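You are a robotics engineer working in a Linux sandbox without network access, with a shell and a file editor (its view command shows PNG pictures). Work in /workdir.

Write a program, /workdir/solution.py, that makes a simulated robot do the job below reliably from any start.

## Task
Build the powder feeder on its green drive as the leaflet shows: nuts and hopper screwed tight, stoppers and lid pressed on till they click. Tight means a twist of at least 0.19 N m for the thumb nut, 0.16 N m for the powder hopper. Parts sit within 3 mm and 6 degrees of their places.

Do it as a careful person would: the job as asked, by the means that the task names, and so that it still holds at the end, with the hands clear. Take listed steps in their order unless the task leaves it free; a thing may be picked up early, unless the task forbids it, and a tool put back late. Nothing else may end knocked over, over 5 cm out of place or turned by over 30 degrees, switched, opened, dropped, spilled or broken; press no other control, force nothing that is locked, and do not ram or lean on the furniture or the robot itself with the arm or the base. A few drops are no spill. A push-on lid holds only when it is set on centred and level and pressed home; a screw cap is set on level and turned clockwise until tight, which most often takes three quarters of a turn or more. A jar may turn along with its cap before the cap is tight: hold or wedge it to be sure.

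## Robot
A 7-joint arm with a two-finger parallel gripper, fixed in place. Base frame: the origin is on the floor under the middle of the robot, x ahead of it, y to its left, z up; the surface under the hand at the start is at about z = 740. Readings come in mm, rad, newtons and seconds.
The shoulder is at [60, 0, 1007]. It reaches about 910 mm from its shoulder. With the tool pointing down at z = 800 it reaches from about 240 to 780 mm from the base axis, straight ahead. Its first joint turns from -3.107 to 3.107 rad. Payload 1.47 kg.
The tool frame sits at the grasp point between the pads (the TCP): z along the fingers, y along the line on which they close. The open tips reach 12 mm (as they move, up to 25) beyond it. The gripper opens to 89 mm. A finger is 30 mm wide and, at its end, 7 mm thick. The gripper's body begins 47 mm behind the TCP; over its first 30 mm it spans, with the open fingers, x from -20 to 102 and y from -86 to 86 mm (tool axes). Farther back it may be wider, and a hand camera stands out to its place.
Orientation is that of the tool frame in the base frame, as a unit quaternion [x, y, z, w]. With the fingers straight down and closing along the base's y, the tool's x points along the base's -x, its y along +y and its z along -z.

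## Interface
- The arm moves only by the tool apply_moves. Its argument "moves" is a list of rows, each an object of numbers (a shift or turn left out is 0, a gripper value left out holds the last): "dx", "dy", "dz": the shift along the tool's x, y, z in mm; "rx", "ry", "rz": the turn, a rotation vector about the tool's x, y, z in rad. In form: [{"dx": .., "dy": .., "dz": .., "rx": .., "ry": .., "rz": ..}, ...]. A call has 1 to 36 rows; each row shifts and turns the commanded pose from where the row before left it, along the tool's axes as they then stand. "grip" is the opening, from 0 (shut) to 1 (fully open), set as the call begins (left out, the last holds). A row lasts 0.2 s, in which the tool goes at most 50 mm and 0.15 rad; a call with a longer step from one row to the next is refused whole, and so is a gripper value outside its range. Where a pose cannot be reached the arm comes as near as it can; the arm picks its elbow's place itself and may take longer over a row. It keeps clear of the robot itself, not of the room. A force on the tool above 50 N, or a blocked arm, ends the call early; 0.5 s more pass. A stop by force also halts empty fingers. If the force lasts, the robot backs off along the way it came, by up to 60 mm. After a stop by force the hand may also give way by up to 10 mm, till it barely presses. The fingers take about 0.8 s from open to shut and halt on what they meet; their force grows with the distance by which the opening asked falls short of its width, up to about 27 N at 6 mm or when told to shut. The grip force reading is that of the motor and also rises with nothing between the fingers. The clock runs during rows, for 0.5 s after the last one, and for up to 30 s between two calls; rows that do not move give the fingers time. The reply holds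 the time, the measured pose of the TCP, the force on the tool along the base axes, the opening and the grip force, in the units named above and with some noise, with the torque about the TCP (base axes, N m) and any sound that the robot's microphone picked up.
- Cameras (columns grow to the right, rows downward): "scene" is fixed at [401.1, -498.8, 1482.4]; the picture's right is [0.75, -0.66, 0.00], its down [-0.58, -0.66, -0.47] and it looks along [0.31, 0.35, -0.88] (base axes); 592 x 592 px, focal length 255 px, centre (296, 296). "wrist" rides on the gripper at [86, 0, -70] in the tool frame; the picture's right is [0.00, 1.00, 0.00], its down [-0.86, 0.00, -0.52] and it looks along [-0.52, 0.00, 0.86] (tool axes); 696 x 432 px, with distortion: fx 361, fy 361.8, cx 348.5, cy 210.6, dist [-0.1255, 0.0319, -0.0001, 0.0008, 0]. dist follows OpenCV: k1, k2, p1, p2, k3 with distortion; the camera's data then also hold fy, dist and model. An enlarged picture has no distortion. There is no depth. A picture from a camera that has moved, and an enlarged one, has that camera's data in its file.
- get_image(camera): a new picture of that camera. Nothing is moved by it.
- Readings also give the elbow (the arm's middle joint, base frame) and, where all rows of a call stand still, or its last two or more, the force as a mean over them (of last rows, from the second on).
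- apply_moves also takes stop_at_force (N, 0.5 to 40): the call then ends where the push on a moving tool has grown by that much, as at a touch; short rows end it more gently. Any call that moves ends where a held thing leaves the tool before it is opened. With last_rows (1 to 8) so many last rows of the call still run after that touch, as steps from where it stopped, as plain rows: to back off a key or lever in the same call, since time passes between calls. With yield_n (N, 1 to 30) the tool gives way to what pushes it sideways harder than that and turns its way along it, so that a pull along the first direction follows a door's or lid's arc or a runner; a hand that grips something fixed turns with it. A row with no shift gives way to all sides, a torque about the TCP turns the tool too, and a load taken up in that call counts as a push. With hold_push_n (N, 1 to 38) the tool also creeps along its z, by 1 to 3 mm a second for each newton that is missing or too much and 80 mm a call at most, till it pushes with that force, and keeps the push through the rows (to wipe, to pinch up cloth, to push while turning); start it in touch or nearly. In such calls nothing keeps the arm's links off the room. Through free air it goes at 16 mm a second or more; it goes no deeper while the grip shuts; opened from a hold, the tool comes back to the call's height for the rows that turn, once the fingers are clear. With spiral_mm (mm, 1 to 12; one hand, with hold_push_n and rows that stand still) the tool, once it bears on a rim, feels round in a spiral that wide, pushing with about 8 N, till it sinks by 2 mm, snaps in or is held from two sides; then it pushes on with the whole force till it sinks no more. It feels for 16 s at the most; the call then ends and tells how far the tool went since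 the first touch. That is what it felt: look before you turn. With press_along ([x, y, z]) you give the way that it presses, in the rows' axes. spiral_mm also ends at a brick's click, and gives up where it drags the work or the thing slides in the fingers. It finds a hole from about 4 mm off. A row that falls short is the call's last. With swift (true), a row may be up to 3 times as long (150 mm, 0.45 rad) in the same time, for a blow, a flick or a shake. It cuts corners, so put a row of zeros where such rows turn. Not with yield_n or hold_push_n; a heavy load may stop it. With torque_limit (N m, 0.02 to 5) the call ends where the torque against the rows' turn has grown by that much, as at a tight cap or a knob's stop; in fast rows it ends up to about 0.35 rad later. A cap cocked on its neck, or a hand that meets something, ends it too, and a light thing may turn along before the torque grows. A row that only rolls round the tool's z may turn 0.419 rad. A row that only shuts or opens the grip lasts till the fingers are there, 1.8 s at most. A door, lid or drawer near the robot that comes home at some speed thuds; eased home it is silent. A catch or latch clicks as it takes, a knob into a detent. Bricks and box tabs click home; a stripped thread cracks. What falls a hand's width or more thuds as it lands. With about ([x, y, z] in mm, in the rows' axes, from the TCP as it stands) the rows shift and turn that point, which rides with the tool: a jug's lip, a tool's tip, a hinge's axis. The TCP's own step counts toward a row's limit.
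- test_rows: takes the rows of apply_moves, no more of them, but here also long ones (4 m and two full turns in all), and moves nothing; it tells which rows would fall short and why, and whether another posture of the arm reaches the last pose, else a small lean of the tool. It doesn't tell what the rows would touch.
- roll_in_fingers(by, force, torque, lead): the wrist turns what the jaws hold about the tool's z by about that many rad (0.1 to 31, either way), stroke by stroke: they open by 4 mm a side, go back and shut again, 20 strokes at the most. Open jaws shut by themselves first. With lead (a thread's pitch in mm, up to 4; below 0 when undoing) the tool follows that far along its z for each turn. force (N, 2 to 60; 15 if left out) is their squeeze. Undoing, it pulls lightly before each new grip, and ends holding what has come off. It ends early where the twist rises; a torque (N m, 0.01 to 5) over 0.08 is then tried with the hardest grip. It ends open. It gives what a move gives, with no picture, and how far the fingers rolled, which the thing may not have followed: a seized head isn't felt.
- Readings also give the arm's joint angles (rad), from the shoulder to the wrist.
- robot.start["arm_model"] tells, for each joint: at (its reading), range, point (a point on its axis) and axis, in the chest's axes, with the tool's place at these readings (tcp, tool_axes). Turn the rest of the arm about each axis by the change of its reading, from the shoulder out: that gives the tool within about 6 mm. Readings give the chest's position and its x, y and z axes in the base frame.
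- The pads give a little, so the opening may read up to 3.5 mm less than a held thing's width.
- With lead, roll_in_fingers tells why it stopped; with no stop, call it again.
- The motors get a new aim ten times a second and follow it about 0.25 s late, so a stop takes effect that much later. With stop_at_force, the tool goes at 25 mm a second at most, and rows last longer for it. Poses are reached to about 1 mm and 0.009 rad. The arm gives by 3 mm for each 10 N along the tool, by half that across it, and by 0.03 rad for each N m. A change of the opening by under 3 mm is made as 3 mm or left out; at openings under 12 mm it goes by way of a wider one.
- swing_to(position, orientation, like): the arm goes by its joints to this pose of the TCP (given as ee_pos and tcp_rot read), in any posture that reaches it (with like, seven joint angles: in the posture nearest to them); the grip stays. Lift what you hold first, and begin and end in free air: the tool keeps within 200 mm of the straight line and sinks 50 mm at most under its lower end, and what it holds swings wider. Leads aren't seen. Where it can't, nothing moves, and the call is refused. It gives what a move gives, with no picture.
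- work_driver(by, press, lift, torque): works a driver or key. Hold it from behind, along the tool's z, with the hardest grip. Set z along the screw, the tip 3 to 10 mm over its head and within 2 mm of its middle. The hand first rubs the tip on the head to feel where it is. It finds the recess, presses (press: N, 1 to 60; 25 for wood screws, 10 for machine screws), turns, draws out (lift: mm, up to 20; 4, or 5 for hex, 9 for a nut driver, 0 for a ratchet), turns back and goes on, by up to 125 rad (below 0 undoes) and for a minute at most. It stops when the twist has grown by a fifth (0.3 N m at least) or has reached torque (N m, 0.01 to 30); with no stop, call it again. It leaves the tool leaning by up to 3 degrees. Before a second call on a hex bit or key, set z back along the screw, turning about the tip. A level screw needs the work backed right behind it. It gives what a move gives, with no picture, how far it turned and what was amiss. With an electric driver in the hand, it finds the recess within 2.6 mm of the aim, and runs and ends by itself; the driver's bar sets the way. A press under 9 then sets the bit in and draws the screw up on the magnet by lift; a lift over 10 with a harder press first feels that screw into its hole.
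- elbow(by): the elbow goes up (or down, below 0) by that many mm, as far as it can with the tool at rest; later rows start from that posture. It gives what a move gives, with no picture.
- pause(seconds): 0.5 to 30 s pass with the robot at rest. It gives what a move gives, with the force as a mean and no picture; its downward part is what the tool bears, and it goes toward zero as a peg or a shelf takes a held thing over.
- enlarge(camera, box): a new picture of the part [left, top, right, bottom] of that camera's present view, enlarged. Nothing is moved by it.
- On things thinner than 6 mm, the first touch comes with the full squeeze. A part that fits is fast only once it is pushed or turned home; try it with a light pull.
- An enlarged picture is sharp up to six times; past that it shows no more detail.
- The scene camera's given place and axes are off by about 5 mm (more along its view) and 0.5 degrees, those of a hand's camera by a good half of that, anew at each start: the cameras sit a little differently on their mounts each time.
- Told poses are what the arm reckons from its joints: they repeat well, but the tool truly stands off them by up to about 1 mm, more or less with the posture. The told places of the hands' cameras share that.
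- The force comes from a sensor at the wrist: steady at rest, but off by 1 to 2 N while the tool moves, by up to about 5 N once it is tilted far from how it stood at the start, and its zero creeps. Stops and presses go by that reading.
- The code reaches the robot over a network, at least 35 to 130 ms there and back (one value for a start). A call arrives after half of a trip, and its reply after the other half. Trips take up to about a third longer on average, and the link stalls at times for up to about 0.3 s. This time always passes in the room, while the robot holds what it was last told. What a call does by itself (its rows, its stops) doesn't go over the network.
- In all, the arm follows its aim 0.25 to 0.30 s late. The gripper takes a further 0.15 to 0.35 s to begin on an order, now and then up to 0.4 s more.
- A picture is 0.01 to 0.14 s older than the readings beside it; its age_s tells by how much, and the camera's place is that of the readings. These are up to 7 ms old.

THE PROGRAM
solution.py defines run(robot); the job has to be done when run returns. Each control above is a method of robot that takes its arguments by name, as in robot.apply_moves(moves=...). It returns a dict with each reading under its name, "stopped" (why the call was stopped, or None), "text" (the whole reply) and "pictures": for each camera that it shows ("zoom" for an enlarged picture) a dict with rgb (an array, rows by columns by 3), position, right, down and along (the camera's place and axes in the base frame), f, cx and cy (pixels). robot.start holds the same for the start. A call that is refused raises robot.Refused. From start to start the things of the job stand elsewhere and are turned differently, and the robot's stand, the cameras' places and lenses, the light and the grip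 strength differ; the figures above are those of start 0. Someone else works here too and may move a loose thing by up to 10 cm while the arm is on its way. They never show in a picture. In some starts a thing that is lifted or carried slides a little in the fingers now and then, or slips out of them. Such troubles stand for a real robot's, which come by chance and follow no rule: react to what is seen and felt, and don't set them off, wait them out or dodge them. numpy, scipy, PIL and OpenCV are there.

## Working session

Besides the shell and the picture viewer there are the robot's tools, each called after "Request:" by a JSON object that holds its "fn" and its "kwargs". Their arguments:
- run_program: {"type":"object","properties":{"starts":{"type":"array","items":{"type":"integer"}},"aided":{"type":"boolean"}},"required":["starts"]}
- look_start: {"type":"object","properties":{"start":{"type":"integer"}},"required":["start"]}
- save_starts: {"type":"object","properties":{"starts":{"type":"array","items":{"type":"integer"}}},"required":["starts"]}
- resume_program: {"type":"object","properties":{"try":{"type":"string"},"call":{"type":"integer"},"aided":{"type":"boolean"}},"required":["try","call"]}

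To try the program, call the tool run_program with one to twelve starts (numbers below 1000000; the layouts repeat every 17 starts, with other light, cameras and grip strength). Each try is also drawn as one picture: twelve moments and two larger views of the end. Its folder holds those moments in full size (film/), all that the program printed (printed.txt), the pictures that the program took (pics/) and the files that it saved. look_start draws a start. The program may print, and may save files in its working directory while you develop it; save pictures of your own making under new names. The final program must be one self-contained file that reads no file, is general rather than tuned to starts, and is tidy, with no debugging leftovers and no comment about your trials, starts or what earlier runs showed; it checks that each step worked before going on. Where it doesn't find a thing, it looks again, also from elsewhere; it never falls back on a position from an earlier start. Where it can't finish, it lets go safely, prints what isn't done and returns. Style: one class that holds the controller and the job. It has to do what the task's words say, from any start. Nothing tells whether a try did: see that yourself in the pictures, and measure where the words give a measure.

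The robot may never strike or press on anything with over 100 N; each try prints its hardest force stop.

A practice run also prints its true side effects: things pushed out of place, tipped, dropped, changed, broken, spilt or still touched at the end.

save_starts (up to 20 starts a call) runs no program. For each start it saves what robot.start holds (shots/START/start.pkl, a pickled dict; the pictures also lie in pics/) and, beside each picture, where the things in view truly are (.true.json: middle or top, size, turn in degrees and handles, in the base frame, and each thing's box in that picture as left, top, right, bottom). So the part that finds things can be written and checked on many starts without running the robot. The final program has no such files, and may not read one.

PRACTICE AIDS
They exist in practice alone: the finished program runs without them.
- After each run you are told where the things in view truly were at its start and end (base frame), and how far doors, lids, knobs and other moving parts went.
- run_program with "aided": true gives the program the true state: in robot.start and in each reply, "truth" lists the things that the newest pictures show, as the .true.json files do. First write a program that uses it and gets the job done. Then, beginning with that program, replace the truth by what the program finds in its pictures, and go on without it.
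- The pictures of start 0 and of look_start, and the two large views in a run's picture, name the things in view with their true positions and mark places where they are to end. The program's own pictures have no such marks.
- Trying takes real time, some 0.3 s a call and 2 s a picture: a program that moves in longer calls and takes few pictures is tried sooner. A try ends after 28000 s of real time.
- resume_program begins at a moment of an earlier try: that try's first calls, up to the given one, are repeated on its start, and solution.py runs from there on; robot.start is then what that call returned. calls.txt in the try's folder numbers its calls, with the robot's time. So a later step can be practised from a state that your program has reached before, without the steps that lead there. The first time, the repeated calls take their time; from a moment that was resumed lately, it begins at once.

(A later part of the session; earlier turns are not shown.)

```bash
cd /workdir; for r in 031_start198 031_start191 031_start201 031_start203; do echo == $r; dev/lg $r | grep -E "^(MISHAP|inspect|sweep|blocked|SLID|height (thumb|powder|hopper|red|blue|stir))|roll_in|heard|cpu" | cut -c1-260 | sed -e "s/'force': 15, //; s/F \[[^]]*\]//"; done | head -230
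```

```text
== 031_start198
MISHAP the chamber cover slipped out of the fingers
 (cpu likeliest 74.36 )
inspect chamber cover [ 531.86 -225.63 751.59] 0.1 69.06 0.85
MISHAP the chamber cover slipped out of the fingers
 (cpu likeliest 73.16 )
inspect chamber cover [ 532.45 -224.55 751.58] 0.06 -1.93 0.82
 (cpu plan_move 7.16 )
height thumb nut [ 0.69 -0.23 6.73] [ 0.13 -0.3 5.99] 0.81
height thumb nut [ 1.08 -0.18 6.67] [ 0.11 -0.14 5.75] 0.83
 #261 roll_in_fingers {'by': 30, 'torque': 0.1, 'lead': 1.0} [650.5 -18.9 852. ]  Mz 0.0 gap 38.0 | fingers rolled: 18.85 | strokes: 7
height thumb nut [ 0.86 -0.26 3.88] [ 0.08 -0.23 3.14] 0.85
 #266 roll_in_fingers {'by': 14.68, 'torque': 0.1, 'lead': 1.0} [649.7 -18.7 850. ]  Mz 0.0 gap 38.0 | fingers rolled: 14.678 | strokes: 6
height thumb nut [ 1. -0.21 1.45] [ 0.1 -0.18 0.59] 0.84
 (cpu plan_move 9.21 )
height thumb nut [ 0.48 -0.27 6.95] [ 0.04 -0.2 6.39] 0.79
height thumb nut [ 0.55 -0.22 6.75] [ 0.04 -0.09 6.26] 0.8
 #294 roll_in_fingers {'by': 30, 'torque': 0.25, 'lead': 1.0} [ 649.6 -140.9 851.9]  Mz -0.01 gap 37.6 | fingers rolled: 18.85 | strokes: 7
height thumb nut [ 0.52 -0.28 3.57] [ 0.02 -0.16 3.08] 0.8
 #299 roll_in_fingers {'by': 24.37, 'torque': 0.25, 'lead': 1.0} [ 650.2 -140.8 848.9]  Mz -0.01 gap 37.2 | fingers rolled: 18.85 | strokes: 7
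height thumb nut [ 0.62 -0.28 0.87] [ 0.04 -0.14 0.3 ] 0.79
 #307 roll_in_fingers {'by': 6.89, 'torque': 0.25, 'lead': 1.0} [ 650. -141.1 847.9]  Mz -0.01 gap 37.6 | fingers rolled: 1.885 | strokes: 3 | stopped: the twist at the wrist rose to the torque asked for
height thumb nut [ 0.63 -0.23 0.06] [ 0.05 -0.08 -0.5 ] 0.79
height thumb nut [1. 0. 1.29] [0.1 0.04 0.45] 0.86
 #317 roll_in_fingers {'by': 7.81, 'torque': 0.25, 'lead': 1.0} [650.1 -18.7 848.9]  Mz 0.01 gap 37.6 | fingers rolled: 3.979 | strokes: 4 | stopped: the twist at the wrist rose to the torque asked for
height thumb nut [ 0.96 -0.22 0.79] [ 0.09 -0.19 -0.03] 0.81
height thumb nut [ 0.78 -0.23 0.47] [ 0.07 -0.06 -0.22] 0.79
 #331 roll_in_fingers {'by': 5.0, 'torque': 0.25, 'lead': 1.0} [ 649.9 -140.6 848.3]  Mz 0.0 gap 37.6 | fingers rolled: 0.297 | strokes: 2 | stopped: the twist at the wrist rose to the torque asked for
height thumb nut [ 0.58 -0.26 0.35] [ 0.04 -0.12 -0.19] 0.77
 (cpu best_grasp 17.22 )
 (cpu best_grasp 12.87 )
 (cpu best_grasp 12.9 )
 (cpu best_grasp 14.73 )
 (cpu plan_move 58.09 )
 (cpu best_grasp 18.43 )
 (cpu best_grasp 12.33 )
 (cpu best_grasp 13.19 )
 (cpu best_grasp 16.46 )
 (cpu plan_move 60.97 )
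 (cpu best_grasp 6.48 )
 (cpu plan_move 19.82 )
height red stopper [0.83 0.25 1.54] [0.15 0.33 0.65] 0.55
 #406 {4} [ 612.2 -138.6 858.2]  Mz -0.01 gap 0.0 heard: snap
height red stopper [0.27 0.07 0.15] [ 0.04 0.06 -0.17] 0.61
 (cpu best_grasp 7.03 )
 (cpu plan_move 21.96 )
height blue stopper [0.68 0. 1.48] [ 0.11 -0.08 0.73] 0.66
 #433 {4} [613.1 -22.4 858.1]  Mz 0.0 gap 0.0 heard: snap
height blue stopper [0.94 0.07 0.58] [ 0.15 0.11 -0.54] 0.55
height powder hopper [ 0.43 -0.31 3.04] [ 0.02 -0.2 2.49] 0.77
height powder hopper [ 0.52 -0.3 2.92] [ 0.02 -0.23 2.54] 0.76
 #462 roll_in_fingers {'by': 12.99, 'torque': 0.25, 'lead': 2.0} [666. -80.2 908.8]  Mz 0.0 gap 67.6 | fingers rolled: 12.427 | strokes: 7 | stopped: the twist at the wrist rose to the torque asked for
height powder hopper [ 0.64 -0.36 0.17] [ 0.02 -0.28 -0.3 ] 0.77
 (cpu best_grasp 7.66 )
 (cpu best_grasp 10.54 )
 (cpu best_grasp 11.47 )
 (cpu best_grasp 7.22 )
 (cpu plan_move 37.19 )
height stirrer [0.4 0.18 0.25] [ 0.09 0.18 -0.34] 0.42
height hopper lid [ 0.15 -0.02 1.08] [ 0.03 -0.01 0.85] 0.73
 #517 {8} [665.8 -80.7 961.6]  Mz -0.01 gap 0.0 heard: snap
height hopper lid [ 0.28 -0.35 0.01] [ 0.01 -0.31 -0.38] 0.78
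== 031_start191
 (cpu plan_move 7.68 )
height thumb nut [ 0.96 -0.02 6.9 ] [ 0.15 -0.11 5.79] 0.84
height thumb nut [ 0.89 -0.3 6.63] [ 0.09 -0.27 5.82] 0.81
 #206 roll_in_fingers {'by': 30, 'torque': 0.1, 'lead': 1.0} [649.7 -19.7 851.6]  Mz 0.0 gap 38.0 | fingers rolled: 18.85 | strokes: 7
height thumb nut [ 0.88 -0.08 3.65] [ 0.1 -0.05 2.83] 0.83
 #212 roll_in_fingers {'by': 12.77, 'torque': 0.1, 'lead': 1.0} [649.7 -19.6 849.6]  Mz -0.01 gap 37.6 | fingers rolled: 12.776 | strokes: 6
height thumb nut [ 0.87 -0.07 1.67] [ 0.09 -0.04 0.88] 0.82
 (cpu plan_move 9.1 )
height thumb nut [ 0.69 -0.26 7.04] [ 0.08 -0.1 6.19] 0.72
height thumb nut [ 0.62 -0.24 6.77] [ 0.05 -0.09 6.17] 0.8
 #245 roll_in_fingers {'by': 30, 'torque': 0.25, 'lead': 1.0} [ 650.1 -141.4 853. ]  Mz 0.0 gap 37.2 | fingers rolled: 18.85 | strokes: 7
height thumb nut [ 0.52 -0.32 3.69] [ 0.02 -0.19 3.16] 0.73
 #250 roll_in_fingers {'by': 24.83, 'torque': 0.25, 'lead': 1.0} [ 649.3 -140.9 849.2]  Mz 0.0 gap 37.6 | fingers rolled: 18.85 | strokes: 7
height thumb nut [ 0.76 -0.2 1.1 ] [ 0.08 -0.04 0.38] 0.76
 #258 roll_in_fingers {'by': 7.42, 'torque': 0.25, 'lead': 1.0} [ 649.5 -141.9 848.4]  Mz 0.0 gap 37.6 | fingers rolled: 1.902 | strokes: 3 | stopped: the twist at the wrist rose to the torque asked for
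height thumb nut [ 0.55 -0.37 0.38] [ 0.01 -0.23 -0.18] 0.77
height thumb nut [ 0.81 -0.04 1.44] [0.09 0. 0.71] 0.82
 #268 roll_in_fingers {'by': 9.44, 'torque': 0.25, 'lead': 1.0} [650. -19.8 848.8]  Mz -0.01 gap 37.2 | fingers rolled: 4.66 | strokes: 4 | stopped: it turns too hard, or the strokes slip, at about 0.24 N m
height thumb nut [ 0.91 -0.26 0.96] [ 0.09 -0.22 0.13] 0.8
 #273 roll_in_fingers {'by': 5.81, 'torque': 0.25, 'lead': 1.0} [649.6 -19.5 847.8]  Mz -0.01 gap 37.6 | fingers rolled: 0.175 | strokes: 2 | stopped: the twist at the wrist rose to the torque asked for
height thumb nut [ 0.75 -0.36 0.62] [ 0.07 -0.32 -0.07] 0.81
height thumb nut [ 0.7 -0.3 0.4] [ 0.05 -0.14 -0.27] 0.75
 #287 roll_in_fingers {'by': 5.0, 'torque': 0.25, 'lead': 1.0} [ 649.6 -141.5 846.9]  Mz -0.01 gap 37.6 | fingers rolled: 0.017 | strokes: 2 | stopped: the twist at the wrist rose to the torque asked for
height thumb nut [ 0.84 -0.36 0.49] [ 0.06 -0.17 -0.33] 0.78
 (cpu best_grasp 16.59 )
 (cpu best_grasp 13.14 )
 (cpu best_grasp 12.59 )
 (cpu best_grasp 15.71 )
 (cpu plan_move 58.44 )
 (cpu best_grasp 16.52 )
 (cpu best_grasp 12.24 )
 (cpu best_grasp 12.48 )
 (cpu best_grasp 14.44 )
 (cpu plan_move 56.83 )
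 (cpu plan_move 18.59 )
height red stopper [ 0.22 -0.3 1.38] [ 0. -0.27 1.09] 0.58
 #358 {4} [ 614.3 -138.1 857.4]  Mz 0.02 gap 0.0 heard: snap
height red stopper [ 0.06 -0.2 0.46] [-0.03 -0.05 0.21] 0.56
 (cpu best_grasp 7.26 )
 (cpu plan_move 22.25 )
height blue stopper [0.35 0.13 1.59] [0.04 0.09 1.16] 0.62
 #387 {4} [614. -22.4 858. ]  Mz -0.03 gap 0.0 heard: snap
height blue stopper [ 0.02 -0.49 0.6 ] [-0.16 -0.16 0.06] 0.55
height powder hopper [ 0.18 -0.32 3.22] [-0.01 -0.28 2.95] 0.76
height powder hopper [ 0.18 -0.33 3.02] [-0.02 -0.3 2.85] 0.77
 #417 roll_in_fingers {'by': 13.97, 'torque': 0.25, 'lead': 2.0} [666.3 -80.3 908.5]  Mz -0.01 gap 67.2 | fingers rolled: 12.427 | strokes: 7 | stopped: the twist at the wrist rose to the torque asked for
height powder hopper [-0.04 -0.14 0.05] [-0.02 -0.15 0.07] 0.76
 (cpu best_grasp 13.23 )
 (cpu best_grasp 13.16 )
 (cpu best_grasp 13.71 )
 (cpu best_grasp 7.32 )
 (cpu plan_move 47.73 )
SLID
height stirrer [0.58 0.03 2.43] [0.15 0.09 1.55] 0.48
 #462 {4, 'grip': 0.35} [664.5 -79.8 948.2]  Mz 0.03 gap 30.8 | heard: snap
height hopper lid [-0.01 0.17 0.85] [0. 0.17 0.88] 0.77
height hopper lid [-0.05 -0.09 1.16] [-0.02 -0.1 1.21] 0.75
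== 031_start201
 (cpu plan_move 7.74 )
height thumb nut [0.65 0.04 6.79] [0.09 0.01 6.05] 0.81
height thumb nut [ 0.62 -0.02 6.52] [0.07 0.02 5.98] 0.84
 #183 roll_in_fingers {'by': 30, 'torque': 0.1, 'lead': 1.0} [650. -18.8 853. ]  Mz 0.01 gap 37.9 | fingers rolled: 18.5 | strokes: 7
height thumb nut [0.33 0.01 3.56] [0.04 0.04 3.28] 0.81
 #188 roll_in_fingers {'by': 15.6, 'torque': 0.1, 'lead': 1.0} [649.9 -18.5 848. ]  Mz 0.0 gap 37.2 | fingers rolled: 15.603 | strokes: 6
height thumb nut [0.43 0.04 1.09] [0.05 0.06 0.72] 0.84
 (cpu plan_move 10.68 )
height thumb nut [0.32 0.04 6.63] [0.07 0.11 6.3 ] 0.77
height thumb nut [ 0.42 -0.12 6.64] [ 0.04 -0.02 6.26] 0.79
 #218 roll_in_fingers {'by': 30, 'torque': 0.25, 'lead': 1.0} [ 649.6 -140.7 851.9]  Mz 0.01 gap 37.9 | fingers rolled: 18.85 | strokes: 7
height thumb nut [ 0.24 -0.23 3.6 ] [-0.01 -0.15 3.35] 0.81
 #224 roll_in_fingers {'by': 26.02, 'torque': 0.25, 'lead': 1.0} [ 650.4 -140.6 849. ]  Mz 0.01 gap 37.9 | fingers rolled: 18.85 | strokes: 7
height thumb nut [ 0.42 -0.08 0.7 ] [0.06 0.03 0.32] 0.8
 #229 roll_in_fingers {'by': 7.04, 'torque': 0.25, 'lead': 1.0} [ 650.1 -140.3 848.4]  Mz 0.01 gap 37.7 | fingers rolled: 2.601 | strokes: 3 | stopped: the twist at the wrist rose to the torque asked for
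height thumb nut [ 0.54 -0.05 0.34] [ 0.08 0.08 -0.12] 0.79
height thumb nut [ 0.34 -0.05 1.14] [ 0.03 -0.03 0.85] 0.84
 #239 roll_in_fingers {'by': 10.33, 'torque': 0.25, 'lead': 1.0} [650.3 -19.1 848. ]  Mz 0.0 gap 37.7 | fingers rolled: 3.211 | strokes: 4 | stopped: the twist at the wrist rose to the torque asked for
height thumb nut [0.58 0.14 0.64] [0.07 0.18 0.14] 0.81
height thumb nut [ 0.5 -0.23 0.44] [ 0.03 -0.1 -0.03] 0.79
 #249 roll_in_fingers {'by': 5.0, 'torque': 0.25, 'lead': 1.0} [ 650.6 -140.8 848.3]  Mz 0.01 gap 37.7 | fingers rolled: 0.175 | strokes: 2 | stopped: the twist at the wrist rose to the torque asked for
height thumb nut [ 0.38 -0.14 0.42] [ 0.03 -0.05 0.07] 0.79
 (cpu best_grasp 17.18 )
 (cpu best_grasp 12.54 )
 (cpu best_grasp 12.83 )
 (cpu best_grasp 14.47 )
 (cpu plan_move 57.4 )
 (cpu best_grasp 17.77 )
 (cpu best_grasp 12.89 )
 (cpu best_grasp 12.83 )
 (cpu best_grasp 14.73 )
 (cpu plan_move 58.75 )
 (cpu best_grasp 6.47 )
 (cpu plan_move 19.23 )
height red stopper [ 0.12 -0.21 0.81] [-0.01 -0.19 0.64] 0.65
 #322 {4} [ 613.7 -137.2 857.9]  Mz 0.02 gap 0.0 heard: snap
height red stopper [-0.31 -0.08 -0.1 ] [-0.28 -0.14 -0.01] 0.59
 (cpu best_grasp 6.68 )
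 (cpu plan_move 20.78 )
height blue stopper [0.6 0.39 1.34] [0.06 0.34 0.62] 0.69
 #351 {4} [613.8 -20.7 858.3]  Mz -0.01 gap 0.0 heard: snap
height blue stopper [ 0.09 -0.04 0.35] [0.04 0.02 0.25] 0.57
height powder hopper [ 0.04 -0.19 2.89] [-0.03 -0.18 2.8 ] 0.8
height powder hopper [-0.07 -0.16 3.02] [-0.03 -0.16 3.05] 0.76
 #378 roll_in_fingers {'by': 14.58, 'torque': 0.25, 'lead': 2.0} [666.8 -79.4 908.1]  Mz 0.0 gap 67.2 | fingers rolled: 12.444 | strokes: 7 | stopped: the twist at the wrist rose to the torque asked for
height powder hopper [ 0.09 -0.11 -0.19] [-0.01 -0.1 -0.27] 0.82
 (cpu best_grasp 7.91 )
 (cpu best_grasp 11.41 )
 (cpu best_grasp 11.7 )
 (cpu best_grasp 7.04 )
 (cpu plan_move 38.36 )
SLID
height stirrer [0.45 0.06 3.12] [0.1 0.09 2.46] 0.55
height hopper lid [0.09 0.05 0.75] [0.06 0.06 0.59] 0.89
 #429 {8} [665.9 -79.6 961.8]  Mz 0.01 gap 0.0 heard: snap
height hopper lid [-0.41 -0.24 -0.49] [-0.11 -0.29 -0.06] 0.84
== 031_start203
 (cpu plan_move 7.73 )
height thumb nut [ 0.68 -0.15 7.04] [ 0.13 -0.2 6.17] 0.63
height thumb nut [ 0.61 -0.07 6.73] [ 0.06 -0.04 6.19] 0.75
 #185 roll_in_fingers {'by': 30, 'torque': 0.1, 'lead': 1.0} [649.4 -18.6 853.3]  Mz -0.01 gap 37.6 | fingers rolled: 18.85 | strokes: 7
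height thumb nut [ 0.75 -0.07 3.61] [ 0.08 -0.03 2.94] 0.76
 #190 roll_in_fingers {'by': 13.45, 'torque': 0.1, 'lead': 1.0} [649.3 -18.5 851.6]  Mz -0.01 gap 37.6 | fingers rolled: 13.456 | strokes: 6
height thumb nut [ 0.55 -0.18 1.35] [ 0.05 -0.15 0.86] 0.79
 (cpu plan_move 9.31 )
height thumb nut [ 0.66 -0.08 6.66] [0.1 0.03 5.91] 0.74
height thumb nut [ 0.41 -0.01 6.78] [0.06 0.08 6.42] 0.71
 #220 roll_in_fingers {'by': 30, 'torque': 0.25, 'lead': 1.0} [ 649. -140.5 853.5]  Mz -0.01 gap 37.9 | fingers rolled: 18.85 | strokes: 7
height thumb nut [0.48 0.04 3.8 ] [0.09 0.15 3.4 ] 0.72
 #226 roll_in_fingers {'by': 26.33, 'torque': 0.25, 'lead': 1.0} [ 649.5 -141. 850.9]  Mz 0.0 gap 37.6 | fingers rolled: 18.85 | strokes: 7
height thumb nut [ 0.55 -0.12 0.62] [0.06 0.01 0.12] 0.71
 #231 roll_in_fingers {'by': 5.73, 'torque': 0.25, 'lead': 1.0} [ 649.5 -141. 848.9]  Mz -0.01 gap 37.6 | fingers rolled: 1.885 | strokes: 3 | stopped: the twist at the wrist rose to the torque asked for
height thumb nut [ 0.38 -0.09 0.32] [ 0.04 0. -0.03] 0.72
height thumb nut [ 0.68 -0.06 1.32] [ 0.07 -0.03 0.71] 0.78
 #243 roll_in_fingers {'by': 9.49, 'torque': 0.25, 'lead': 1.0} [649.4 -18.8 849.2]  Mz -0.01 gap 37.6 | fingers rolled: 5.69 | strokes: 4 | stopped: the twist at the wrist rose to the torque asked for
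height thumb nut [ 0.6 -0.06 0.54] [ 0.06 -0.03 0.01] 0.77
height thumb nut [ 0.18 -0.16 0.22] [-0.01 -0.12 0.03] 0.71
 #255 roll_in_fingers {'by': 5.2, 'torque': 0.25, 'lead': 1.0} [ 649.9 -140.8 848.1]  Mz -0.01 gap 37.6 | fingers rolled: 0.017 | strokes: 2 | stopped: the twist at the wrist rose to the torque asked for
height thumb nut [ 0.41 -0.01 0.1 ] [ 0.07 0.09 -0.25] 0.72
 (cpu best_grasp 16.35 )
 (cpu best_grasp 12.34 )
 (cpu best_grasp 12.52 )
 (cpu best_grasp 14.76 )
 (cpu plan_move 56.32 )
 (cpu best_grasp 18.24 )
 (cpu best_grasp 12.31 )
 (cpu best_grasp 13.26 )
 (cpu best_grasp 14.81 )
 (cpu plan_move 59.13 )
 (cpu best_grasp 6.21 )
 (cpu plan_move 19.31 )
height red stopper [ 0. -0.43 0.95] [-0.05 -0.42 0.88] 0.56
 #329 {4} [ 612.4 -138.5 857.4]  Mz 0.0 gap 0.0 heard: snap
height red stopper [ 0.24 -0.1 0.31] [0.15 0.05 0.06] 0.51
 (cpu best_grasp 6.89 )
 (cpu plan_move 21.1 )
height blue stopper [0.29 0.15 1.26] [0.03 0.11 0.91] 0.64
 #359 {4} [613.5 -21.8 857.3]  Mz -0.02 gap 0.0 heard: snap
height blue stopper [ 0.46 -0.58 0.66] [ 0.05 -0.11 -0.24] 0.5
 (cpu plan_move 6.69 )
height powder hopper [-0.02 -0.23 2.9 ] [-0.05 -0.22 2.82] 0.65
height powder hopper [ 0.19 -0.08 2.63] [ 0.01 -0.05 2.49] 0.75
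 #389 roll_in_fingers {'by': 12.82, 'torque': 0.25, 'lead': 2.0} [665.4 -80.3 910.5]  Mz 0.0 gap 67.6 | fingers rolled: 12.392 | strokes: 7 | stopped: the twist at the wrist rose to the torque asked for
height powder hopper [ 0.08 -0.26 -0.34] [-0.03 -0.24 -0.43] 0.71
 (cpu best_grasp 8.26 )
 (cpu best_grasp 10.98 )
 (cpu best_grasp 10.81 )
 (cpu best_grasp 6.86 )
 (cpu plan_move 37.21 )
```

View /workdir/runs/031_start198/film.png

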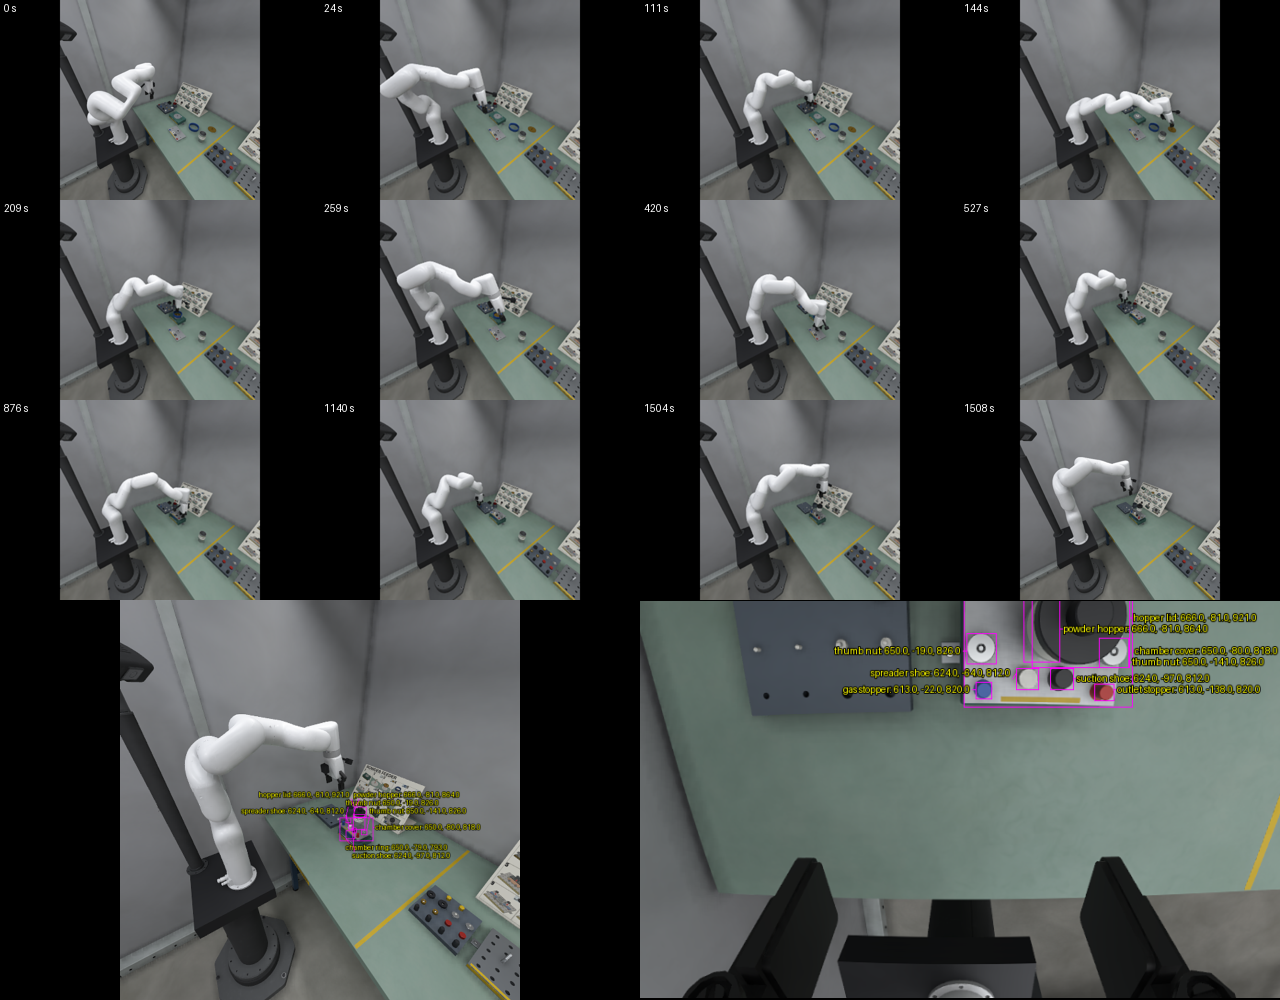

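```bash
cd /workdir; for r in 031_start191 031_start201 031_start203; do echo == $r; dev/lg $r | sed -n '/PICK stirrer/,$p' | grep -v cpu | cut -c1-190; done
```

```text
== 031_start191
PICK stirrer
 #422 {4, 'grip': 1.0} [666.7 -80.6 949.8] F [-0.5 -0.1 0.6] Mz -0.01 gap 88.8 
 #423 {9} [729.9 112. 922.2] F [-0.3 -0.5 0.8] Mz 0.02 gap 88.8 
first stirrer [785.29 119.64 744.5 ] 0.92
 #425 {5} [784.3 119.3 891.5] F [-0.7 -0.5 0.8] Mz 0.0 gap 88.8 
second stirrer [786.34 119.63 745.68] [785.4 119.57 744.01] -29.95 0.62 0.3
 true [785. 120. 795.] [744. 846.] tilt 0 yaw 90.0
STATE plan426 after call 426
grasp [784.21 119.37 857.12] 9.38 12.0 0.0 12.0 23.62 0.0 False
 (real s 14.72 )
 #427 {4, 'grip': 0.27} [784.3 119.3 891.7] F [-0.4 -0.8 0.7] Mz 0.02 gap 23.7 
 #428 {4} [784.3 119.3 891.7] F [-0.5 -0.6 0.8] Mz 0.01 gap 23.7 
 #429 {3} [784.5 119.3 878.6] F [-0.5 -0.5 0.6] Mz 0.0 gap 23.7 
 #430 {11, 'stop_at_force': 5} [783.8 119.3 857.7] F [-0.3 -0.9 0.8] Mz 0.02 gap 23.7 
 #431 {4, 'grip': 0.0} [783.8 119.3 857.2] F [-0.9 -0.4 0.9] Mz 0.01 gap 12.0 
in hand stirrer [ 0.24 -0.27 -0.97] [-0.26 0.88 -0.41] 0.53
 true [785. 120. 796.] [745. 847.] tilt 0 yaw 90.0
 #433 {9} [784. 119.5 912.2] F [-0.6 -0.5 0.8] Mz 0.0 gap 11.6 
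 #434 {23} [ 664.2 -80.1 1040.7] F [-0.7 -0.6 0.3] Mz 0.02 gap 11.6 
in hand stirrer [-0.51 0.02 3.52] [ 0.17 -0.21 1.69] 0.71
 true [666. -79. 975.] [ 924. 1027.] tilt 0 yaw 79.0 in tool [-11.96 -1.07 64.63]
SLID
place [664.78 -79.76 946.42] -8.7 12.3 0.0
 #436 {4} [ 664.6 -79.8 1033. ] F [-0.9 -0.8 0.7] Mz 0.02 gap 11.6 
 (real s 8.26 )
 #437 {36, 'stop_at_force': 5} [664.1 -79.5 998.4] F [-1.1 -0.3 0.8] Mz 0.01 gap 11.6 
 #438 {36, 'stop_at_force': 5} [664.2 -80. 961.9] F [-0.4 -0.7 0.7] Mz 0.02 gap 11.6 
 #439 {18, 'stop_at_force': 5} [664.7 -79.4 945.9] F [-0.9 -0.3 3.6] Mz 0.02 gap 11.6 
short by -0.52 [-0.05 0.94 -0.52]
 #440 {4, 'grip': 0.21} [664.7 -79.7 944. ] F [-0.2 -0.7 1. ] Mz 0.02 gap 18.9 
 #441 {7} [664.2 -79.6 976.4] F [-0.4 -0.6 0.9] Mz 0.02 gap 18.9 
height stirrer [0.58 0.03 2.43] [0.15 0.09 1.55] 0.48
 true [666. -80. 881.] [829. 932.] tilt 0 yaw 70.0
STATE pick442 after call 442
PICK hopper lid
 #443 {4, 'grip': 1.0} [664.2 -79.6 976.2] F [-0.4 -0.6 1. ] Mz 0.01 gap 88.8 
 #444 {15} [750.2 212.4 857.4] F [-0.6 -1. 1. ] Mz 0.04 gap 88.8 
first hopper lid [803.26 229.2 738.62] 0.82
 #446 {5} [801.8 228.3 818.3] F [-0.5 -0.5 1. ] Mz 0.02 gap 88.8 
second hopper lid [803.17 228.96 738.53] [803.27 229.1 738.8 ] 0.0 0.67 0.15
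 true [803. 230. 757.] [740. 774.] tilt 0 yaw 70.0
STATE plan447 after call 447
grasp [801.43 228.53 784.88] 17.14 18.0 0.0 24.0 29.81 0.0 False
 #448 {4, 'grip': 0.41} [801.8 228.4 818.4] F [-0.5 -0.5 0.8] Mz 0.02 gap 36.0 
 #449 {4} [801.8 228.4 818.4] F [-0.7 -0.5 0.6] Mz 0.02 gap 36.0 
 #450 {3} [801.8 228.8 805.5] F [-0.4 -0.9 0.9] Mz 0.03 gap 36.0 
 #451 {11, 'stop_at_force': 5} [801.7 228.5 784.6] F [-0.6 -0.7 0.7] Mz 0.03 gap 36.0 
 #452 {4, 'grip': 0.0} [801.7 228.5 784.9] F [-0.6 -0.7 0.7] Mz 0.02 gap 24.1 
in hand hopper lid [-0.16 -0.05 -0.02] [-0.29 -0.1 -0.1 ] 0.43
 true [803. 229. 757.] [740. 774.] tilt 0 yaw 70.0
 #454 {6} [801.5 228.3 817.4] F [-0.8 -0.8 0.2] Mz 0.02 gap 24.1 
 (real s 11.02 )
 #455 {32} [665.5 -80.2 993.1] F [-0.3 -0.4 0.8] Mz 0.01 gap 24.1 
in hand hopper lid [ 0. -0.02 0. ] [-0.02 0.2 -0.01] 0.71
 true [667. -80. 965.] [948. 982.] tilt 0 yaw 50.0 in tool [-7.31 -0.33 27.17]
place [664.95 -80.18 950.29] -2.95 18.23 0.0
 #457 {3} [665.5 -80.6 982.2] F [-0.6 -0.5 0.2] Mz 0.02 gap 24.1 
 #458 {3} [665.5 -80.6 982.3] F [-0.6 -0.5 0.2] Mz 0.02 gap 24.1 
 #459 {3} [664.6 -79.8 982.2] F [-0.7 -0.5 0.3] Mz 0.02 gap 24.1 
 #460 {2} [664.5 -79.8 982.1] F [-0.8 -0.7 0.5] Mz 0.03 gap 24.1 
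 (real s 10.6 )
 #461 {35, 'stop_at_force': 5} [665.2 -80.1 950. ] F [-1.4 -0.5 3.7] Mz 0.03 gap 24.1 
short by -0.29 [ 0.22 0.21 -0.29]
 #462 {4, 'grip': 0.35} [664.5 -79.8 948.2] F [-0.7 -0.7 0.7] Mz 0.03 gap 30.8 | heard: snap
 #463 {7} [664.7 -79.7 984.7] F [-0.2 -0.9 0.6] Mz 0.04 gap 30.8 
height hopper lid [-0.01 0.17 0.85] [0. 0.17 0.88] 0.77
 true [667. -80. 922.] [905. 939.] tilt 0 yaw 50.0
 #465 {4, 'grip': 0.0} [664.7 -79.7 984.6] F [-0.2 -0.6 0.6] Mz 0.03 gap 0.0 
 #466 {6} [666.9 -80.3 981.5] F [-0.6 -0.6 0.8] Mz -0.01 gap 0.0 
 #467 {3} [666.8 -80.1 968.3] F [-0.7 -0.5 1.1] Mz -0.01 gap 0.0 
 #468 {10, 'stop_at_force': 4} [667.2 -79.9 962.9] F [-0.8 -0.5 1.6] Mz 0.0 gap 0.0 stopped in row 10: TOUCH
 #469 {8} [667. -80. 962.6] F [-2.9 0.4 13.4] Mz -0.01 gap 0.0 
 #470 {4} [666.9 -79.9 962.5] F [-2.2 -0.3 17.8] Mz 0.0 gap 0.0 
 #471 {4} [667. -79.9 962.5] F [-4.6 0.3 23.2] Mz -0.01 gap 0.0 
 #472 {4} [666.8 -79.9 962.4] F [-3.9 0.7 27.3] Mz -0.02 gap 0.0 
 #473 {4} [666.8 -79.9 962.4] F [-6.1 1.3 32.3] Mz -0.02 gap 0.0 
 #474 {4} [666.7 -79.9 962.4] F [-6.7 0.5 37.5] Mz -0.01 gap 0.0 
 #475 {9} [666.1 -81. 991. ] F [-0.8 -0.3 0.6] Mz -0.01 gap 0.0 
height hopper lid [-0.05 -0.09 1.16] [-0.02 -0.1 1.21] 0.75
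 true [667. -80. 922.] [905. 939.] tilt 0 yaw 50.0
STAGE hopper, stirrer and lid
STATE hopper after call 476
 #477 {4, 'grip': 0.09} [666.1 -81. 990.9] F [-0.3 0. 0.7] Mz -0.01 gap 8.1 
 #478 {4} [ 666.4 -81.4 1040.4] F [-1. -0.5 0.6] Mz -0.02 gap 8.1 
 #479 {4, 'grip': 1.0} [ 667. -81.4 1041. ] F [-1. -0.4 1. ] Mz -0.02 gap 88.8 
 #480 {7} [ 560.2 -0. 1070.1] F [-0.9 -0.3 1. ] Mz 0.0 gap 88.8 
== 031_start201
PICK stirrer
 #384 {4, 'grip': 1.0} [666.1 -79.4 950.1] F [ 0. -0.6 -0.5] Mz 0.0 gap 88.8 
 #385 {9} [733.5 112.7 919.2] F [ 0.2 -0.8 -0.6] Mz 0.05 gap 88.8 
first stirrer [785.31 120.59 745.87] 0.47
 #387 {5} [783.9 120.4 893.6] F [ 0.1 -0.9 -0.6] Mz 0.04 gap 88.8 
second stirrer [785.95 120.71 745.38] [785.37 120.63 744.47] 19.97 0.54 0.28
 true [785. 120. 795.] [744. 846.] tilt 0 yaw 90.0
STATE plan388 after call 388
grasp [784.17 120.44 857.58] 9.45 12.0 0.0 12.0 23.7 0.0 False
 (real s 15.11 )
 #389 {4, 'grip': 0.27} [783.9 120.4 893.7] F [ 0.2 -1.1 -0.4] Mz 0.04 gap 23.7 
 #390 {4} [784. 120.2 891.6] F [ 0.1 -0.7 -0.6] Mz 0.03 gap 23.7 
 #391 {3} [784.8 120.2 878.6] F [-0.1 -0.8 -0.4] Mz 0.03 gap 23.7 
 #392 {11, 'stop_at_force': 5} [784.2 120.7 857.3] F [-0.1 -0.7 -0.2] Mz 0.03 gap 23.7 
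 #393 {4, 'grip': 0.0} [784.2 120.7 857.4] F [-0.4 -0.7 0. ] Mz 0.03 gap 12.0 
in hand stirrer [-1.02 -0.09 1.58] [ 1.51 0.24 -9.14] 0.59
 true [785. 121. 795.] [744. 846.] tilt 0 yaw 90.0
 #395 {9} [784.3 120.6 912.9] F [ 0.1 -0.8 -0.9] Mz 0.03 gap 12.0 
 #396 {23} [ 665.7 -79.5 1040. ] F [-0.1 -0.8 -0.5] Mz 0.04 gap 12.0 
in hand stirrer [ 1.19 0.08 -1.08] [ 0.31 0.2 -0.94] 0.76
 true [666. -80. 978.] [ 927. 1029.] tilt 0 yaw 80.0 in tool [-12.65 0.57 60.69]
SLID
place [664.34 -79.31 940.59] -1.62 11.79 0.0
 #398 {3} [ 664.3 -79. 1028. ] F [-0.3 -0.7 -0.7] Mz 0.03 gap 12.0 
 #399 {36, 'stop_at_force': 5} [664.9 -79. 991.7] F [ 0. -0.5 -0.6] Mz 0.03 gap 12.0 
 #400 {36, 'stop_at_force': 5} [664.8 -79.4 955.7] F [-0.2 -0.8 -0.8] Mz 0.04 gap 12.0 
 #401 {18, 'stop_at_force': 5} [665.4 -79.1 943. ] F [ 0.7 -1. 0.5] Mz 0.04 gap 12.0 stopped in row 18: TOUCH
 #402 {5, 'stop_at_force': 5} [665.2 -79. 943. ] F [ 0.6 -0.9 0.5] Mz 0.04 gap 12.0 stopped in row 5: TOUCH
short by 2.41 [1.17 0.51 2.41]
 #403 {4, 'grip': 0.21} [664.1 -78.9 943.1] F [-0.4 -0.9 -0.4] Mz 0.04 gap 18.8 
 #404 {7} [664.9 -79.1 978.2] F [ 0.1 -0.8 -0.5] Mz 0.04 gap 18.8 
height stirrer [0.45 0.06 3.12] [0.1 0.09 2.46] 0.55
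 true [666. -79. 881.] [829. 932.] tilt 1 yaw 79.0
STATE pick405 after call 405
PICK hopper lid
 #406 {4, 'grip': 1.0} [664.8 -79.1 978.2] F [ 0.1 -0.7 -0.4] Mz 0.03 gap 88.8 
 #407 {12} [798.3 200.5 857.5] F [ 0. -0.6 -0.4] Mz 0.04 gap 88.8 
first hopper lid [852.51 217.79 738.77] 0.88
 #409 {5} [848.6 216.4 818.7] F [ 0. -0.3 -0.3] Mz 0.04 gap 88.8 
second hopper lid [852.77 217.63 738.59] [852.6 217.71 738.31] 0.0 0.8 0.2
 true [853. 217. 757.] [740. 774.] tilt 0 yaw 78.0
STATE plan410 after call 410
grasp [849.05 216.74 785.27] 15.37 30.0 0.0 24.0 41.91 0.0 False
 #411 {4, 'grip': 0.41} [848.6 216.5 818.8] F [-0.1 -0.6 -0.6] Mz 0.06 gap 36.4 
 #412 {4} [848.6 216.5 818.8] F [-0.1 -0.3 -0.4] Mz 0.04 gap 36.4 
 #413 {3} [848.7 216.5 805.8] F [ 0.2 -0.5 -0.3] Mz 0.06 gap 36.4 
 #414 {11, 'stop_at_force': 5} [849.1 216.5 785.3] F [ 0.3 -0.3 0. ] Mz 0.05 gap 36.4 
 #415 {4, 'grip': 0.0} [849.2 216.5 785.6] F [ 0. -0.7 0. ] Mz 0.07 gap 23.7 
in hand hopper lid [ 0.24 -0.17 -0.41] [-0.21 0.16 -0.12] 0.84
 true [853. 217. 757.] [740. 774.] tilt 0 yaw 78.0
 #417 {6} [849.1 216.4 816.9] F [-0.3 -0.5 -0.6] Mz 0.04 gap 23.7 
 (real s 8.36 )
 #418 {32} [662.4 -78.4 994.5] F [ 0.1 -0.5 -0.4] Mz 0.06 gap 23.7 
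in hand hopper lid [ 0.13 -0.04 -0.03] [-0.09 -0.18 -0.05] 0.85
 true [666. -79. 966.] [949. 983.] tilt 0 yaw 57.0 in tool [-10.96 0.13 26.56]
place [662.7 -79.03 951.35] -4.89 29.91 0.0
 #420 {3} [662.5 -78.8 983.1] F [ 0.3 -0.9 -0.4] Mz 0.09 gap 23.7 
 #421 {35, 'stop_at_force': 5} [662.7 -79. 950.5] F [ 0.4 -0.8 1.4] Mz 0.07 gap 23.7 
short by -0.85 [ 0.03 -0.01 -0.85]
 #422 {4, 'grip': 0.35} [662.3 -78.8 949.3] F [-0.1 -0.9 -0.2] Mz 0.09 gap 30.8 
 #423 {7} [661.9 -78.7 984.6] F [ 0. -0.7 -0.3] Mz 0.07 gap 30.8 
height hopper lid [0.09 0.05 0.75] [0.06 0.06 0.59] 0.89
 true [666. -79. 922.] [905. 939.] tilt 0 yaw 58.0
 #425 {4, 'grip': 0.0} [661.9 -78.7 984.5] F [-0.1 -0.7 -0.5] Mz 0.07 gap 0.0 
 #426 {7} [666.1 -79.4 980.6] F [ 0. -0.9 -0.2] Mz 0.01 gap 0.0 
 #427 {3} [666. -79.7 968.1] F [-0.1 -0.7 -0.3] Mz 0.01 gap 0.0 
 #428 {10, 'stop_at_force': 4} [666.7 -79.6 963. ] F [-0.1 -0.9 0.4] Mz 0.0 gap 0.0 stopped in row 9: TOUCH
 #429 {8} [665.9 -79.6 961.8] F [-0.5 -1.1 10.8] Mz 0.01 gap 0.0 heard: snap
 #430 {7} [665.9 -79.5 990.7] F [ 0. -0.7 -0.5] Mz 0.01 gap 0.0 
height hopper lid [-0.41 -0.24 -0.49] [-0.11 -0.29 -0.06] 0.84
 true [666. -80. 921.] [904. 938.] tilt 0 yaw 58.0
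STAGE hopper, stirrer and lid
STATE hopper after call 431
 #432 {4, 'grip': 0.09} [665.9 -79.5 990.7] F [ 0.1 -0.8 -0.3] Mz 0.01 gap 8.0 
 #433 {4} [ 665.7 -79.5 1040.5] F [ 0.1 -0.8 -0.7] Mz 0.0 gap 8.0 
 #434 {4, 'grip': 1.0} [ 665.7 -79.5 1040.9] F [-0.1 -0.8 -0.5] Mz 0.0 gap 88.8 
 #435 {7} [ 560.3 -0.1 1070.5] F [ 0.1 -0.5 -0.4] Mz 0.03 gap 88.8 
== 031_start203
PICK stirrer
 #395 {4, 'grip': 1.0} [665.8 -80.3 949.7] F [0.7 0.6 1.4] Mz -0.01 gap 88.3 
 #396 {9} [731.1 110.6 923.1] F [0.7 0.4 1.1] Mz -0.03 gap 88.3 
first stirrer [784.41 120.18 744.18] 0.84
 #398 {5} [783.3 119.5 891.7] F [1. 0.5 1.4] Mz -0.02 gap 88.3 
second stirrer [784.73 120.15 744.18] [784.45 120.15 743.73] -30.31 0.5 0.12
 true [785. 120. 795.] [744. 846.] tilt 0 yaw 90.0
STATE plan399 after call 399
grasp [783.25 119.95 856.84] 9.41 12.0 0.0 12.0 23.6 0.0 False
 (real s 16.09 )
 #400 {4, 'grip': 0.27} [783.3 119.6 891.8] F [0.9 0.4 1.5] Mz -0.01 gap 24.0 
 #401 {4} [783.2 119.7 890.8] F [0.8 0.5 1.4] Mz -0.01 gap 24.0 
 #402 {3} [783.6 120. 878.1] F [0.9 0.2 1.1] Mz 0.0 gap 24.0 
 #403 {11, 'stop_at_force': 5} [783.3 120.2 856.3] F [0.7 0.4 1.6] Mz -0.01 gap 24.0 
 #404 {4, 'grip': 0.0} [783. 120.3 857.4] F [0.8 0.5 1.5] Mz -0.02 gap 12.0 
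in hand stirrer [-0.93 0.1 2.27] [-0.16 1.05 -0.22] 0.51
 true [785. 120. 795.] [744. 846.] tilt 0 yaw 90.0
 #406 {9} [783.3 120.3 912.2] F [1.1 0.4 1.1] Mz -0.02 gap 12.0 
 #407 {24} [ 664.5 -80.3 1040. ] F [1.1 0.3 1.1] Mz -0.01 gap 12.0 
in hand stirrer [0.04 0.03 0.03] [-0.11 -0.82 1.43] 0.55
 true [666. -80. 977.] [ 926. 1028.] tilt 0 yaw 80.0 in tool [-11.7 -0.47 61.92]
place [664.46 -80.27 941.85] -0.88 12.1 0.0
 #409 {3} [ 664.5 -80.4 1029. ] F [1. 0. 1.4] Mz 0.0 gap 12.0 
 #410 {36, 'stop_at_force': 5} [664.7 -80.5 992.9] F [0.9 0.2 1.3] Mz -0.02 gap 12.0 
 #411 {36, 'stop_at_force': 5} [665. -80.6 957.4] F [0.8 0.2 1.1] Mz -0.01 gap 12.0 
 #412 {18, 'stop_at_force': 5} [665.3 -80.5 943.4] F [1. 0.4 1.5] Mz -0.01 gap 12.0 stopped in row 18: TOUCH
 #413 {5, 'stop_at_force': 5} [665.2 -80.5 943.4] F [1.6 0.5 2.2] Mz -0.02 gap 12.0 stopped in row 5: TOUCH
short by 1.55 [ 0.88 -0.63 1.55]
 #414 {4, 'grip': 0.21} [664. -80.4 943.3] F [0.9 0.2 1.2] Mz -0.02 gap 18.8 
 #415 {7} [664.5 -80.3 977.4] F [0.7 0.1 1.2] Mz -0.02 gap 18.8 
height stirrer [ 1. -0.41 2.44] [ 0.21 -0.38 0.92] 0.44
 true [666. -80. 881.] [830. 932.] tilt 0 yaw 79.0
STATE pick416 after call 416
PICK hopper lid
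 #417 {4, 'grip': 1.0} [664.5 -80.3 977.4] F [0.7 0. 1.3] Mz -0.02 gap 88.8 
 #418 {14} [741.7 184.5 858.6] F [0.9 0. 1.2] Mz 0.0 gap 88.8 
first hopper lid [794.93 197.96 738.05] 0.94
 #420 {5} [792.7 198.2 817.6] F [0.7 0. 1. ] Mz -0.01 gap 88.8 
second hopper lid [794.76 197.94 738.49] [794.9 197.96 738.67] 0.0 0.72 0.1
 true [796. 198. 757.] [740. 774.] tilt 0 yaw 74.0
STATE plan421 after call 421
grasp [793.72 197.64 783.85] 15.07 12.0 0.0 24.0 23.92 0.0 False
 #422 {4, 'grip': 0.41} [792.7 198.2 817.7] F [0.7 0. 1.1] Mz -0.01 gap 36.4 
 #423 {4} [793.2 198.4 818.6] F [0.3 0.1 1.4] Mz -0.02 gap 36.4 
 #424 {3} [793.1 198.3 805.3] F [ 0.4 -0.2 1.3] Mz 0.0 gap 36.4 
 #425 {3} [793.3 197.4 805.5] F [0.7 0.1 1.2] Mz 0.0 gap 36.4 
 #426 {11, 'stop_at_force': 5} [793.2 197.5 784.1] F [0.9 0.3 1.3] Mz -0.01 gap 36.4 
 #427 {4, 'grip': 0.0} [793.2 197.5 784.2] F [0.9 0.2 1.4] Mz -0.01 gap 24.0 
in hand hopper lid [-0.43 0.1 0.02] [-0.15 0.22 -0.03] 0.64
 true [796. 198. 757.] [740. 774.] tilt 0 yaw 74.0
 #429 {6} [793.7 197.7 816. ] F [0.9 0.2 1.1] Mz -0.01 gap 24.0 
 #430 {30} [662.8 -80.3 993. ] F [0.9 0.3 1.4] Mz -0.02 gap 24.0 
in hand hopper lid [-0.08 -0.05 0.2 ] [-0.14 -0.06 -0.03] 0.69
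 true [665. -80. 965.] [948. 983.] tilt 0 yaw 54.0 in tool [-3.79 -0.4 27.83]
place [663.82 -80.19 950. ] -5.08 11.96 0.0
 #432 {3} [662.9 -80.4 982.2] F [0.8 0.5 1.2] Mz -0.03 gap 24.0 
 #433 {3} [663.9 -80.2 982. ] F [0.7 0.4 1.2] Mz -0.02 gap 24.0 
 #434 {35, 'stop_at_force': 5} [664.4 -80.2 949.7] F [0.4 0. 3.5] Mz -0.02 gap 24.0 
short by -0.3 [ 0.75 -0.06 -0.3 ]
 #435 {4, 'grip': 0.35} [663.8 -80.1 947.7] F [0.8 0.1 1.6] Mz -0.01 gap 30.8 | heard: snap
 #436 {7} [663.2 -80.1 983.9] F [0.7 0.1 1.1] Mz -0.01 gap 30.8 
height hopper lid [-0.12 -0.31 0.64] [-0.06 -0.31 0.77] 0.69
 true [666. -80. 922.] [905. 939.] tilt 0 yaw 54.0
 #438 {4, 'grip': 0.0} [663.2 -80.1 983.8] F [0.8 0.1 1.1] Mz -0.01 gap 0.0 
 #439 {5} [665.6 -79.6 981.4] F [0.7 0.4 1.4] Mz 0.0 gap 0.0 
 #440 {3} [665.8 -79.7 968.6] F [0.7 0.1 1.3] Mz 0.0 gap 0.0 
 #441 {10, 'stop_at_force': 4} [665.5 -79.7 962.4] F [0.6 0.3 2.1] Mz -0.01 gap 0.0 stopped in row 10: TOUCH
 #442 {8} [665.5 -79.7 962.1] F [-2.3 0.8 14.1] Mz -0.01 gap 0.0 
 #443 {4} [665.4 -79.7 962. ] F [-1.9 0.8 18.7] Mz -0.02 gap 0.0 
 #444 {4} [665.3 -79.7 962. ] F [-2.1 1.2 23.5] Mz -0.02 gap 0.0 
 #445 {4} [665.3 -79.7 961.9] F [-4.4 1.5 28.6] Mz -0.02 gap 0.0 
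 #446 {4} [665.2 -79.6 961.9] F [-3.7 0.6 31.9] Mz 0.0 gap 0.0 
 #447 {4} [665.2 -79.7 961.9] F [-6. 0.9 37.1] Mz 0.0 gap 0.0 
 #448 {9} [665.5 -80.7 991.1] F [0.7 0.2 1.4] Mz 0.0 gap 0.0 
height hopper lid [ 0.13 -0.17 0.64] [ 0. -0.15 0.45] 0.75
 true [667. -80. 922.] [905. 939.] tilt 0 yaw 54.0
STAGE hopper, stirrer and lid
STATE hopper after call 449
 #450 {4, 'grip': 0.09} [665.5 -80.7 991.1] F [0.6 0.2 1.2] Mz 0.0 gap 7.9 
 #451 {4} [ 665.5 -80.5 1040.8] F [ 0.9 -0.1 1. ] Mz -0.01 gap 7.9 
 #452 {4, 'grip': 1.0} [ 665.6 -80.5 1041.1] F [1. 0. 1.1] Mz -0.02 gap 88.8 
 #453 {7} [ 559.7 0.2 1069.8] F [ 0.6 -0.1 1.4] Mz -0.01 gap 88.8 
```

```bash
cd /workdir; for k in "stirrer" "white thrust" "metering" "chamber ring" "chamber cover" "brass" "white shoe" "black shoe"; do echo "== $k"; for r in runs/02[5-9]* runs/03*; do grep -h "^height $k" $r/log.txt | sed -e 's/.*\] \[//; s/\]//' | awk '{printf "%.1f/%.1f(%.2f) ", $3, sqrt($1*$1+$2*$2), $4}'; done; echo; done
```

```text
== stirrer
-7.3/0.2(0.38) -1.5/0.2(0.39) -5.4/1.8(0.27) 3.2/0.7(0.37) -0.4/0.0(0.39) 0.2/0.6(0.62) 1.6/0.2(0.48) -0.3/0.2(0.42) 2.5/0.1(0.55) 0.9/0.4(0.44) 
== white thrust
0.4/0.0(0.64) 0.3/0.2(0.67) -0.1/0.3(0.62) 0.4/0.4(0.72) 0.3/0.4(0.74) -0.2/0.1(0.61) 0.7/0.1(0.66) -0.1/0.2(0.56) 0.1/0.1(0.68) -0.2/0.2(0.69) 0.4/0.1(0.64) 0.4/0.4(0.70) -0.3/0.2(0.64) 0.5/0.0(0.69) 0.4/0.3(0.69) 0.8/0.2(0.67) 
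== metering
0.7/0.2(0.75) 0.5/0.3(0.76) 0.7/0.2(0.68) 0.1/0.3(0.82) 1.0/0.3(0.66) 1.1/0.1(0.68) 1.1/0.2(0.60) 1.4/0.3(0.74) 4.0/0.6(0.47) 1.5/0.3(0.59) 1.2/0.2(0.82) 0.6/0.1(0.58) 3.0/0.2(0.66) 0.3/0.3(0.90) -0.1/0.4(0.57) 
== chamber ring
0.6/0.2(0.76) 0.4/0.2(0.74) -0.0/0.1(0.71) -0.3/0.3(0.79) 0.1/0.4(0.72) 0.1/0.4(0.73) 0.5/0.6(0.72) -0.4/0.5(0.68) 0.5/0.1(0.74) -0.4/0.1(0.70) -0.6/0.2(0.67) 0.2/0.1(0.70) 0.2/0.3(0.64) -0.1/0.5(0.75) 1.0/0.1(0.75) -0.1/0.1(0.81) -0.2/0.4(0.72) -0.0/0.1(0.80) 0.6/0.1(0.77) 0.6/0.5(0.76) -0.2/0.3(0.70) 0.1/0.3(0.76) -0.4/0.2(0.76) 0.3/0.1(0.71) 
== chamber cover
0.6/0.4(0.72) 0.4/0.1(0.73) -0.3/0.4(0.67) 0.3/0.1(0.76) -0.1/0.1(0.70) 0.4/0.7(0.62) 0.2/0.4(0.71) 0.6/0.2(0.71) -0.2/0.3(0.74) -0.0/0.1(0.69) 0.1/0.1(0.66) -0.1/0.4(0.51) 0.3/0.4(0.71) 1.2/0.4(0.64) 0.6/0.1(0.71) 0.1/0.2(0.72) -0.3/0.1(0.75) 1.0/0.5(0.81) 0.1/0.5(0.70) 0.7/0.7(0.72) -0.6/0.3(0.72) 0.4/0.4(0.72) -0.1/0.2(0.61) 
== brass
0.2/0.0(0.73) 0.1/0.4(0.71) 0.1/0.5(0.72) 0.8/0.4(0.69) 0.6/0.1(0.67) 0.2/0.3(0.69) 1.2/0.3(0.65) -0.3/0.1(0.72) -0.1/0.5(0.64) -0.1/0.2(0.71) -0.4/0.7(0.72) -0.4/0.1(0.68) 0.6/0.1(0.65) -0.2/0.2(0.62) -0.1/0.1(0.60) -0.7/0.2(0.69) 0.4/0.0(0.76) 0.0/0.2(0.62) -0.3/0.1(0.63) 0.1/0.0(0.64) -0.4/0.0(0.62) 0.1/0.2(0.58) -0.5/0.1(0.64) 0.5/0.1(0.58) 0.3/0.2(0.57) -0.1/0.6(0.63) 0.2/0.5(0.67) -0.1/0.3(0.68) -0.4/0.6(0.68) -0.2/0.1(0.56) 0.1/0.2(0.51) 
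== white shoe
-0.1/0.3(0.56) -0.2/0.1(0.54) 0.3/0.0(0.45) -0.2/0.2(0.56) 0.5/0.5(0.62) -0.4/0.1(0.55) -0.8/0.4(0.50) -0.1/0.6(0.57) 0.1/0.0(0.48) -0.2/0.1(0.51) 0.3/0.5(0.56) 0.2/0.6(0.60) -0.4/0.2(0.59) -0.1/0.1(0.51) -0.4/0.1(0.63) -0.2/0.1(0.45) 
== black shoe
0.5/0.6(0.58) 0.0/0.0(0.67) -0.2/0.1(0.62) -0.6/0.3(0.65) -0.4/0.2(0.65) -1.1/0.2(0.68) -0.8/0.6(0.61) 0.5/0.3(0.56) -1.0/0.2(0.51) 0.2/0.2(0.53) -0.5/0.1(0.58) -0.8/0.2(0.60) -0.5/0.1(0.63) -0.9/0.2(0.54) 
```

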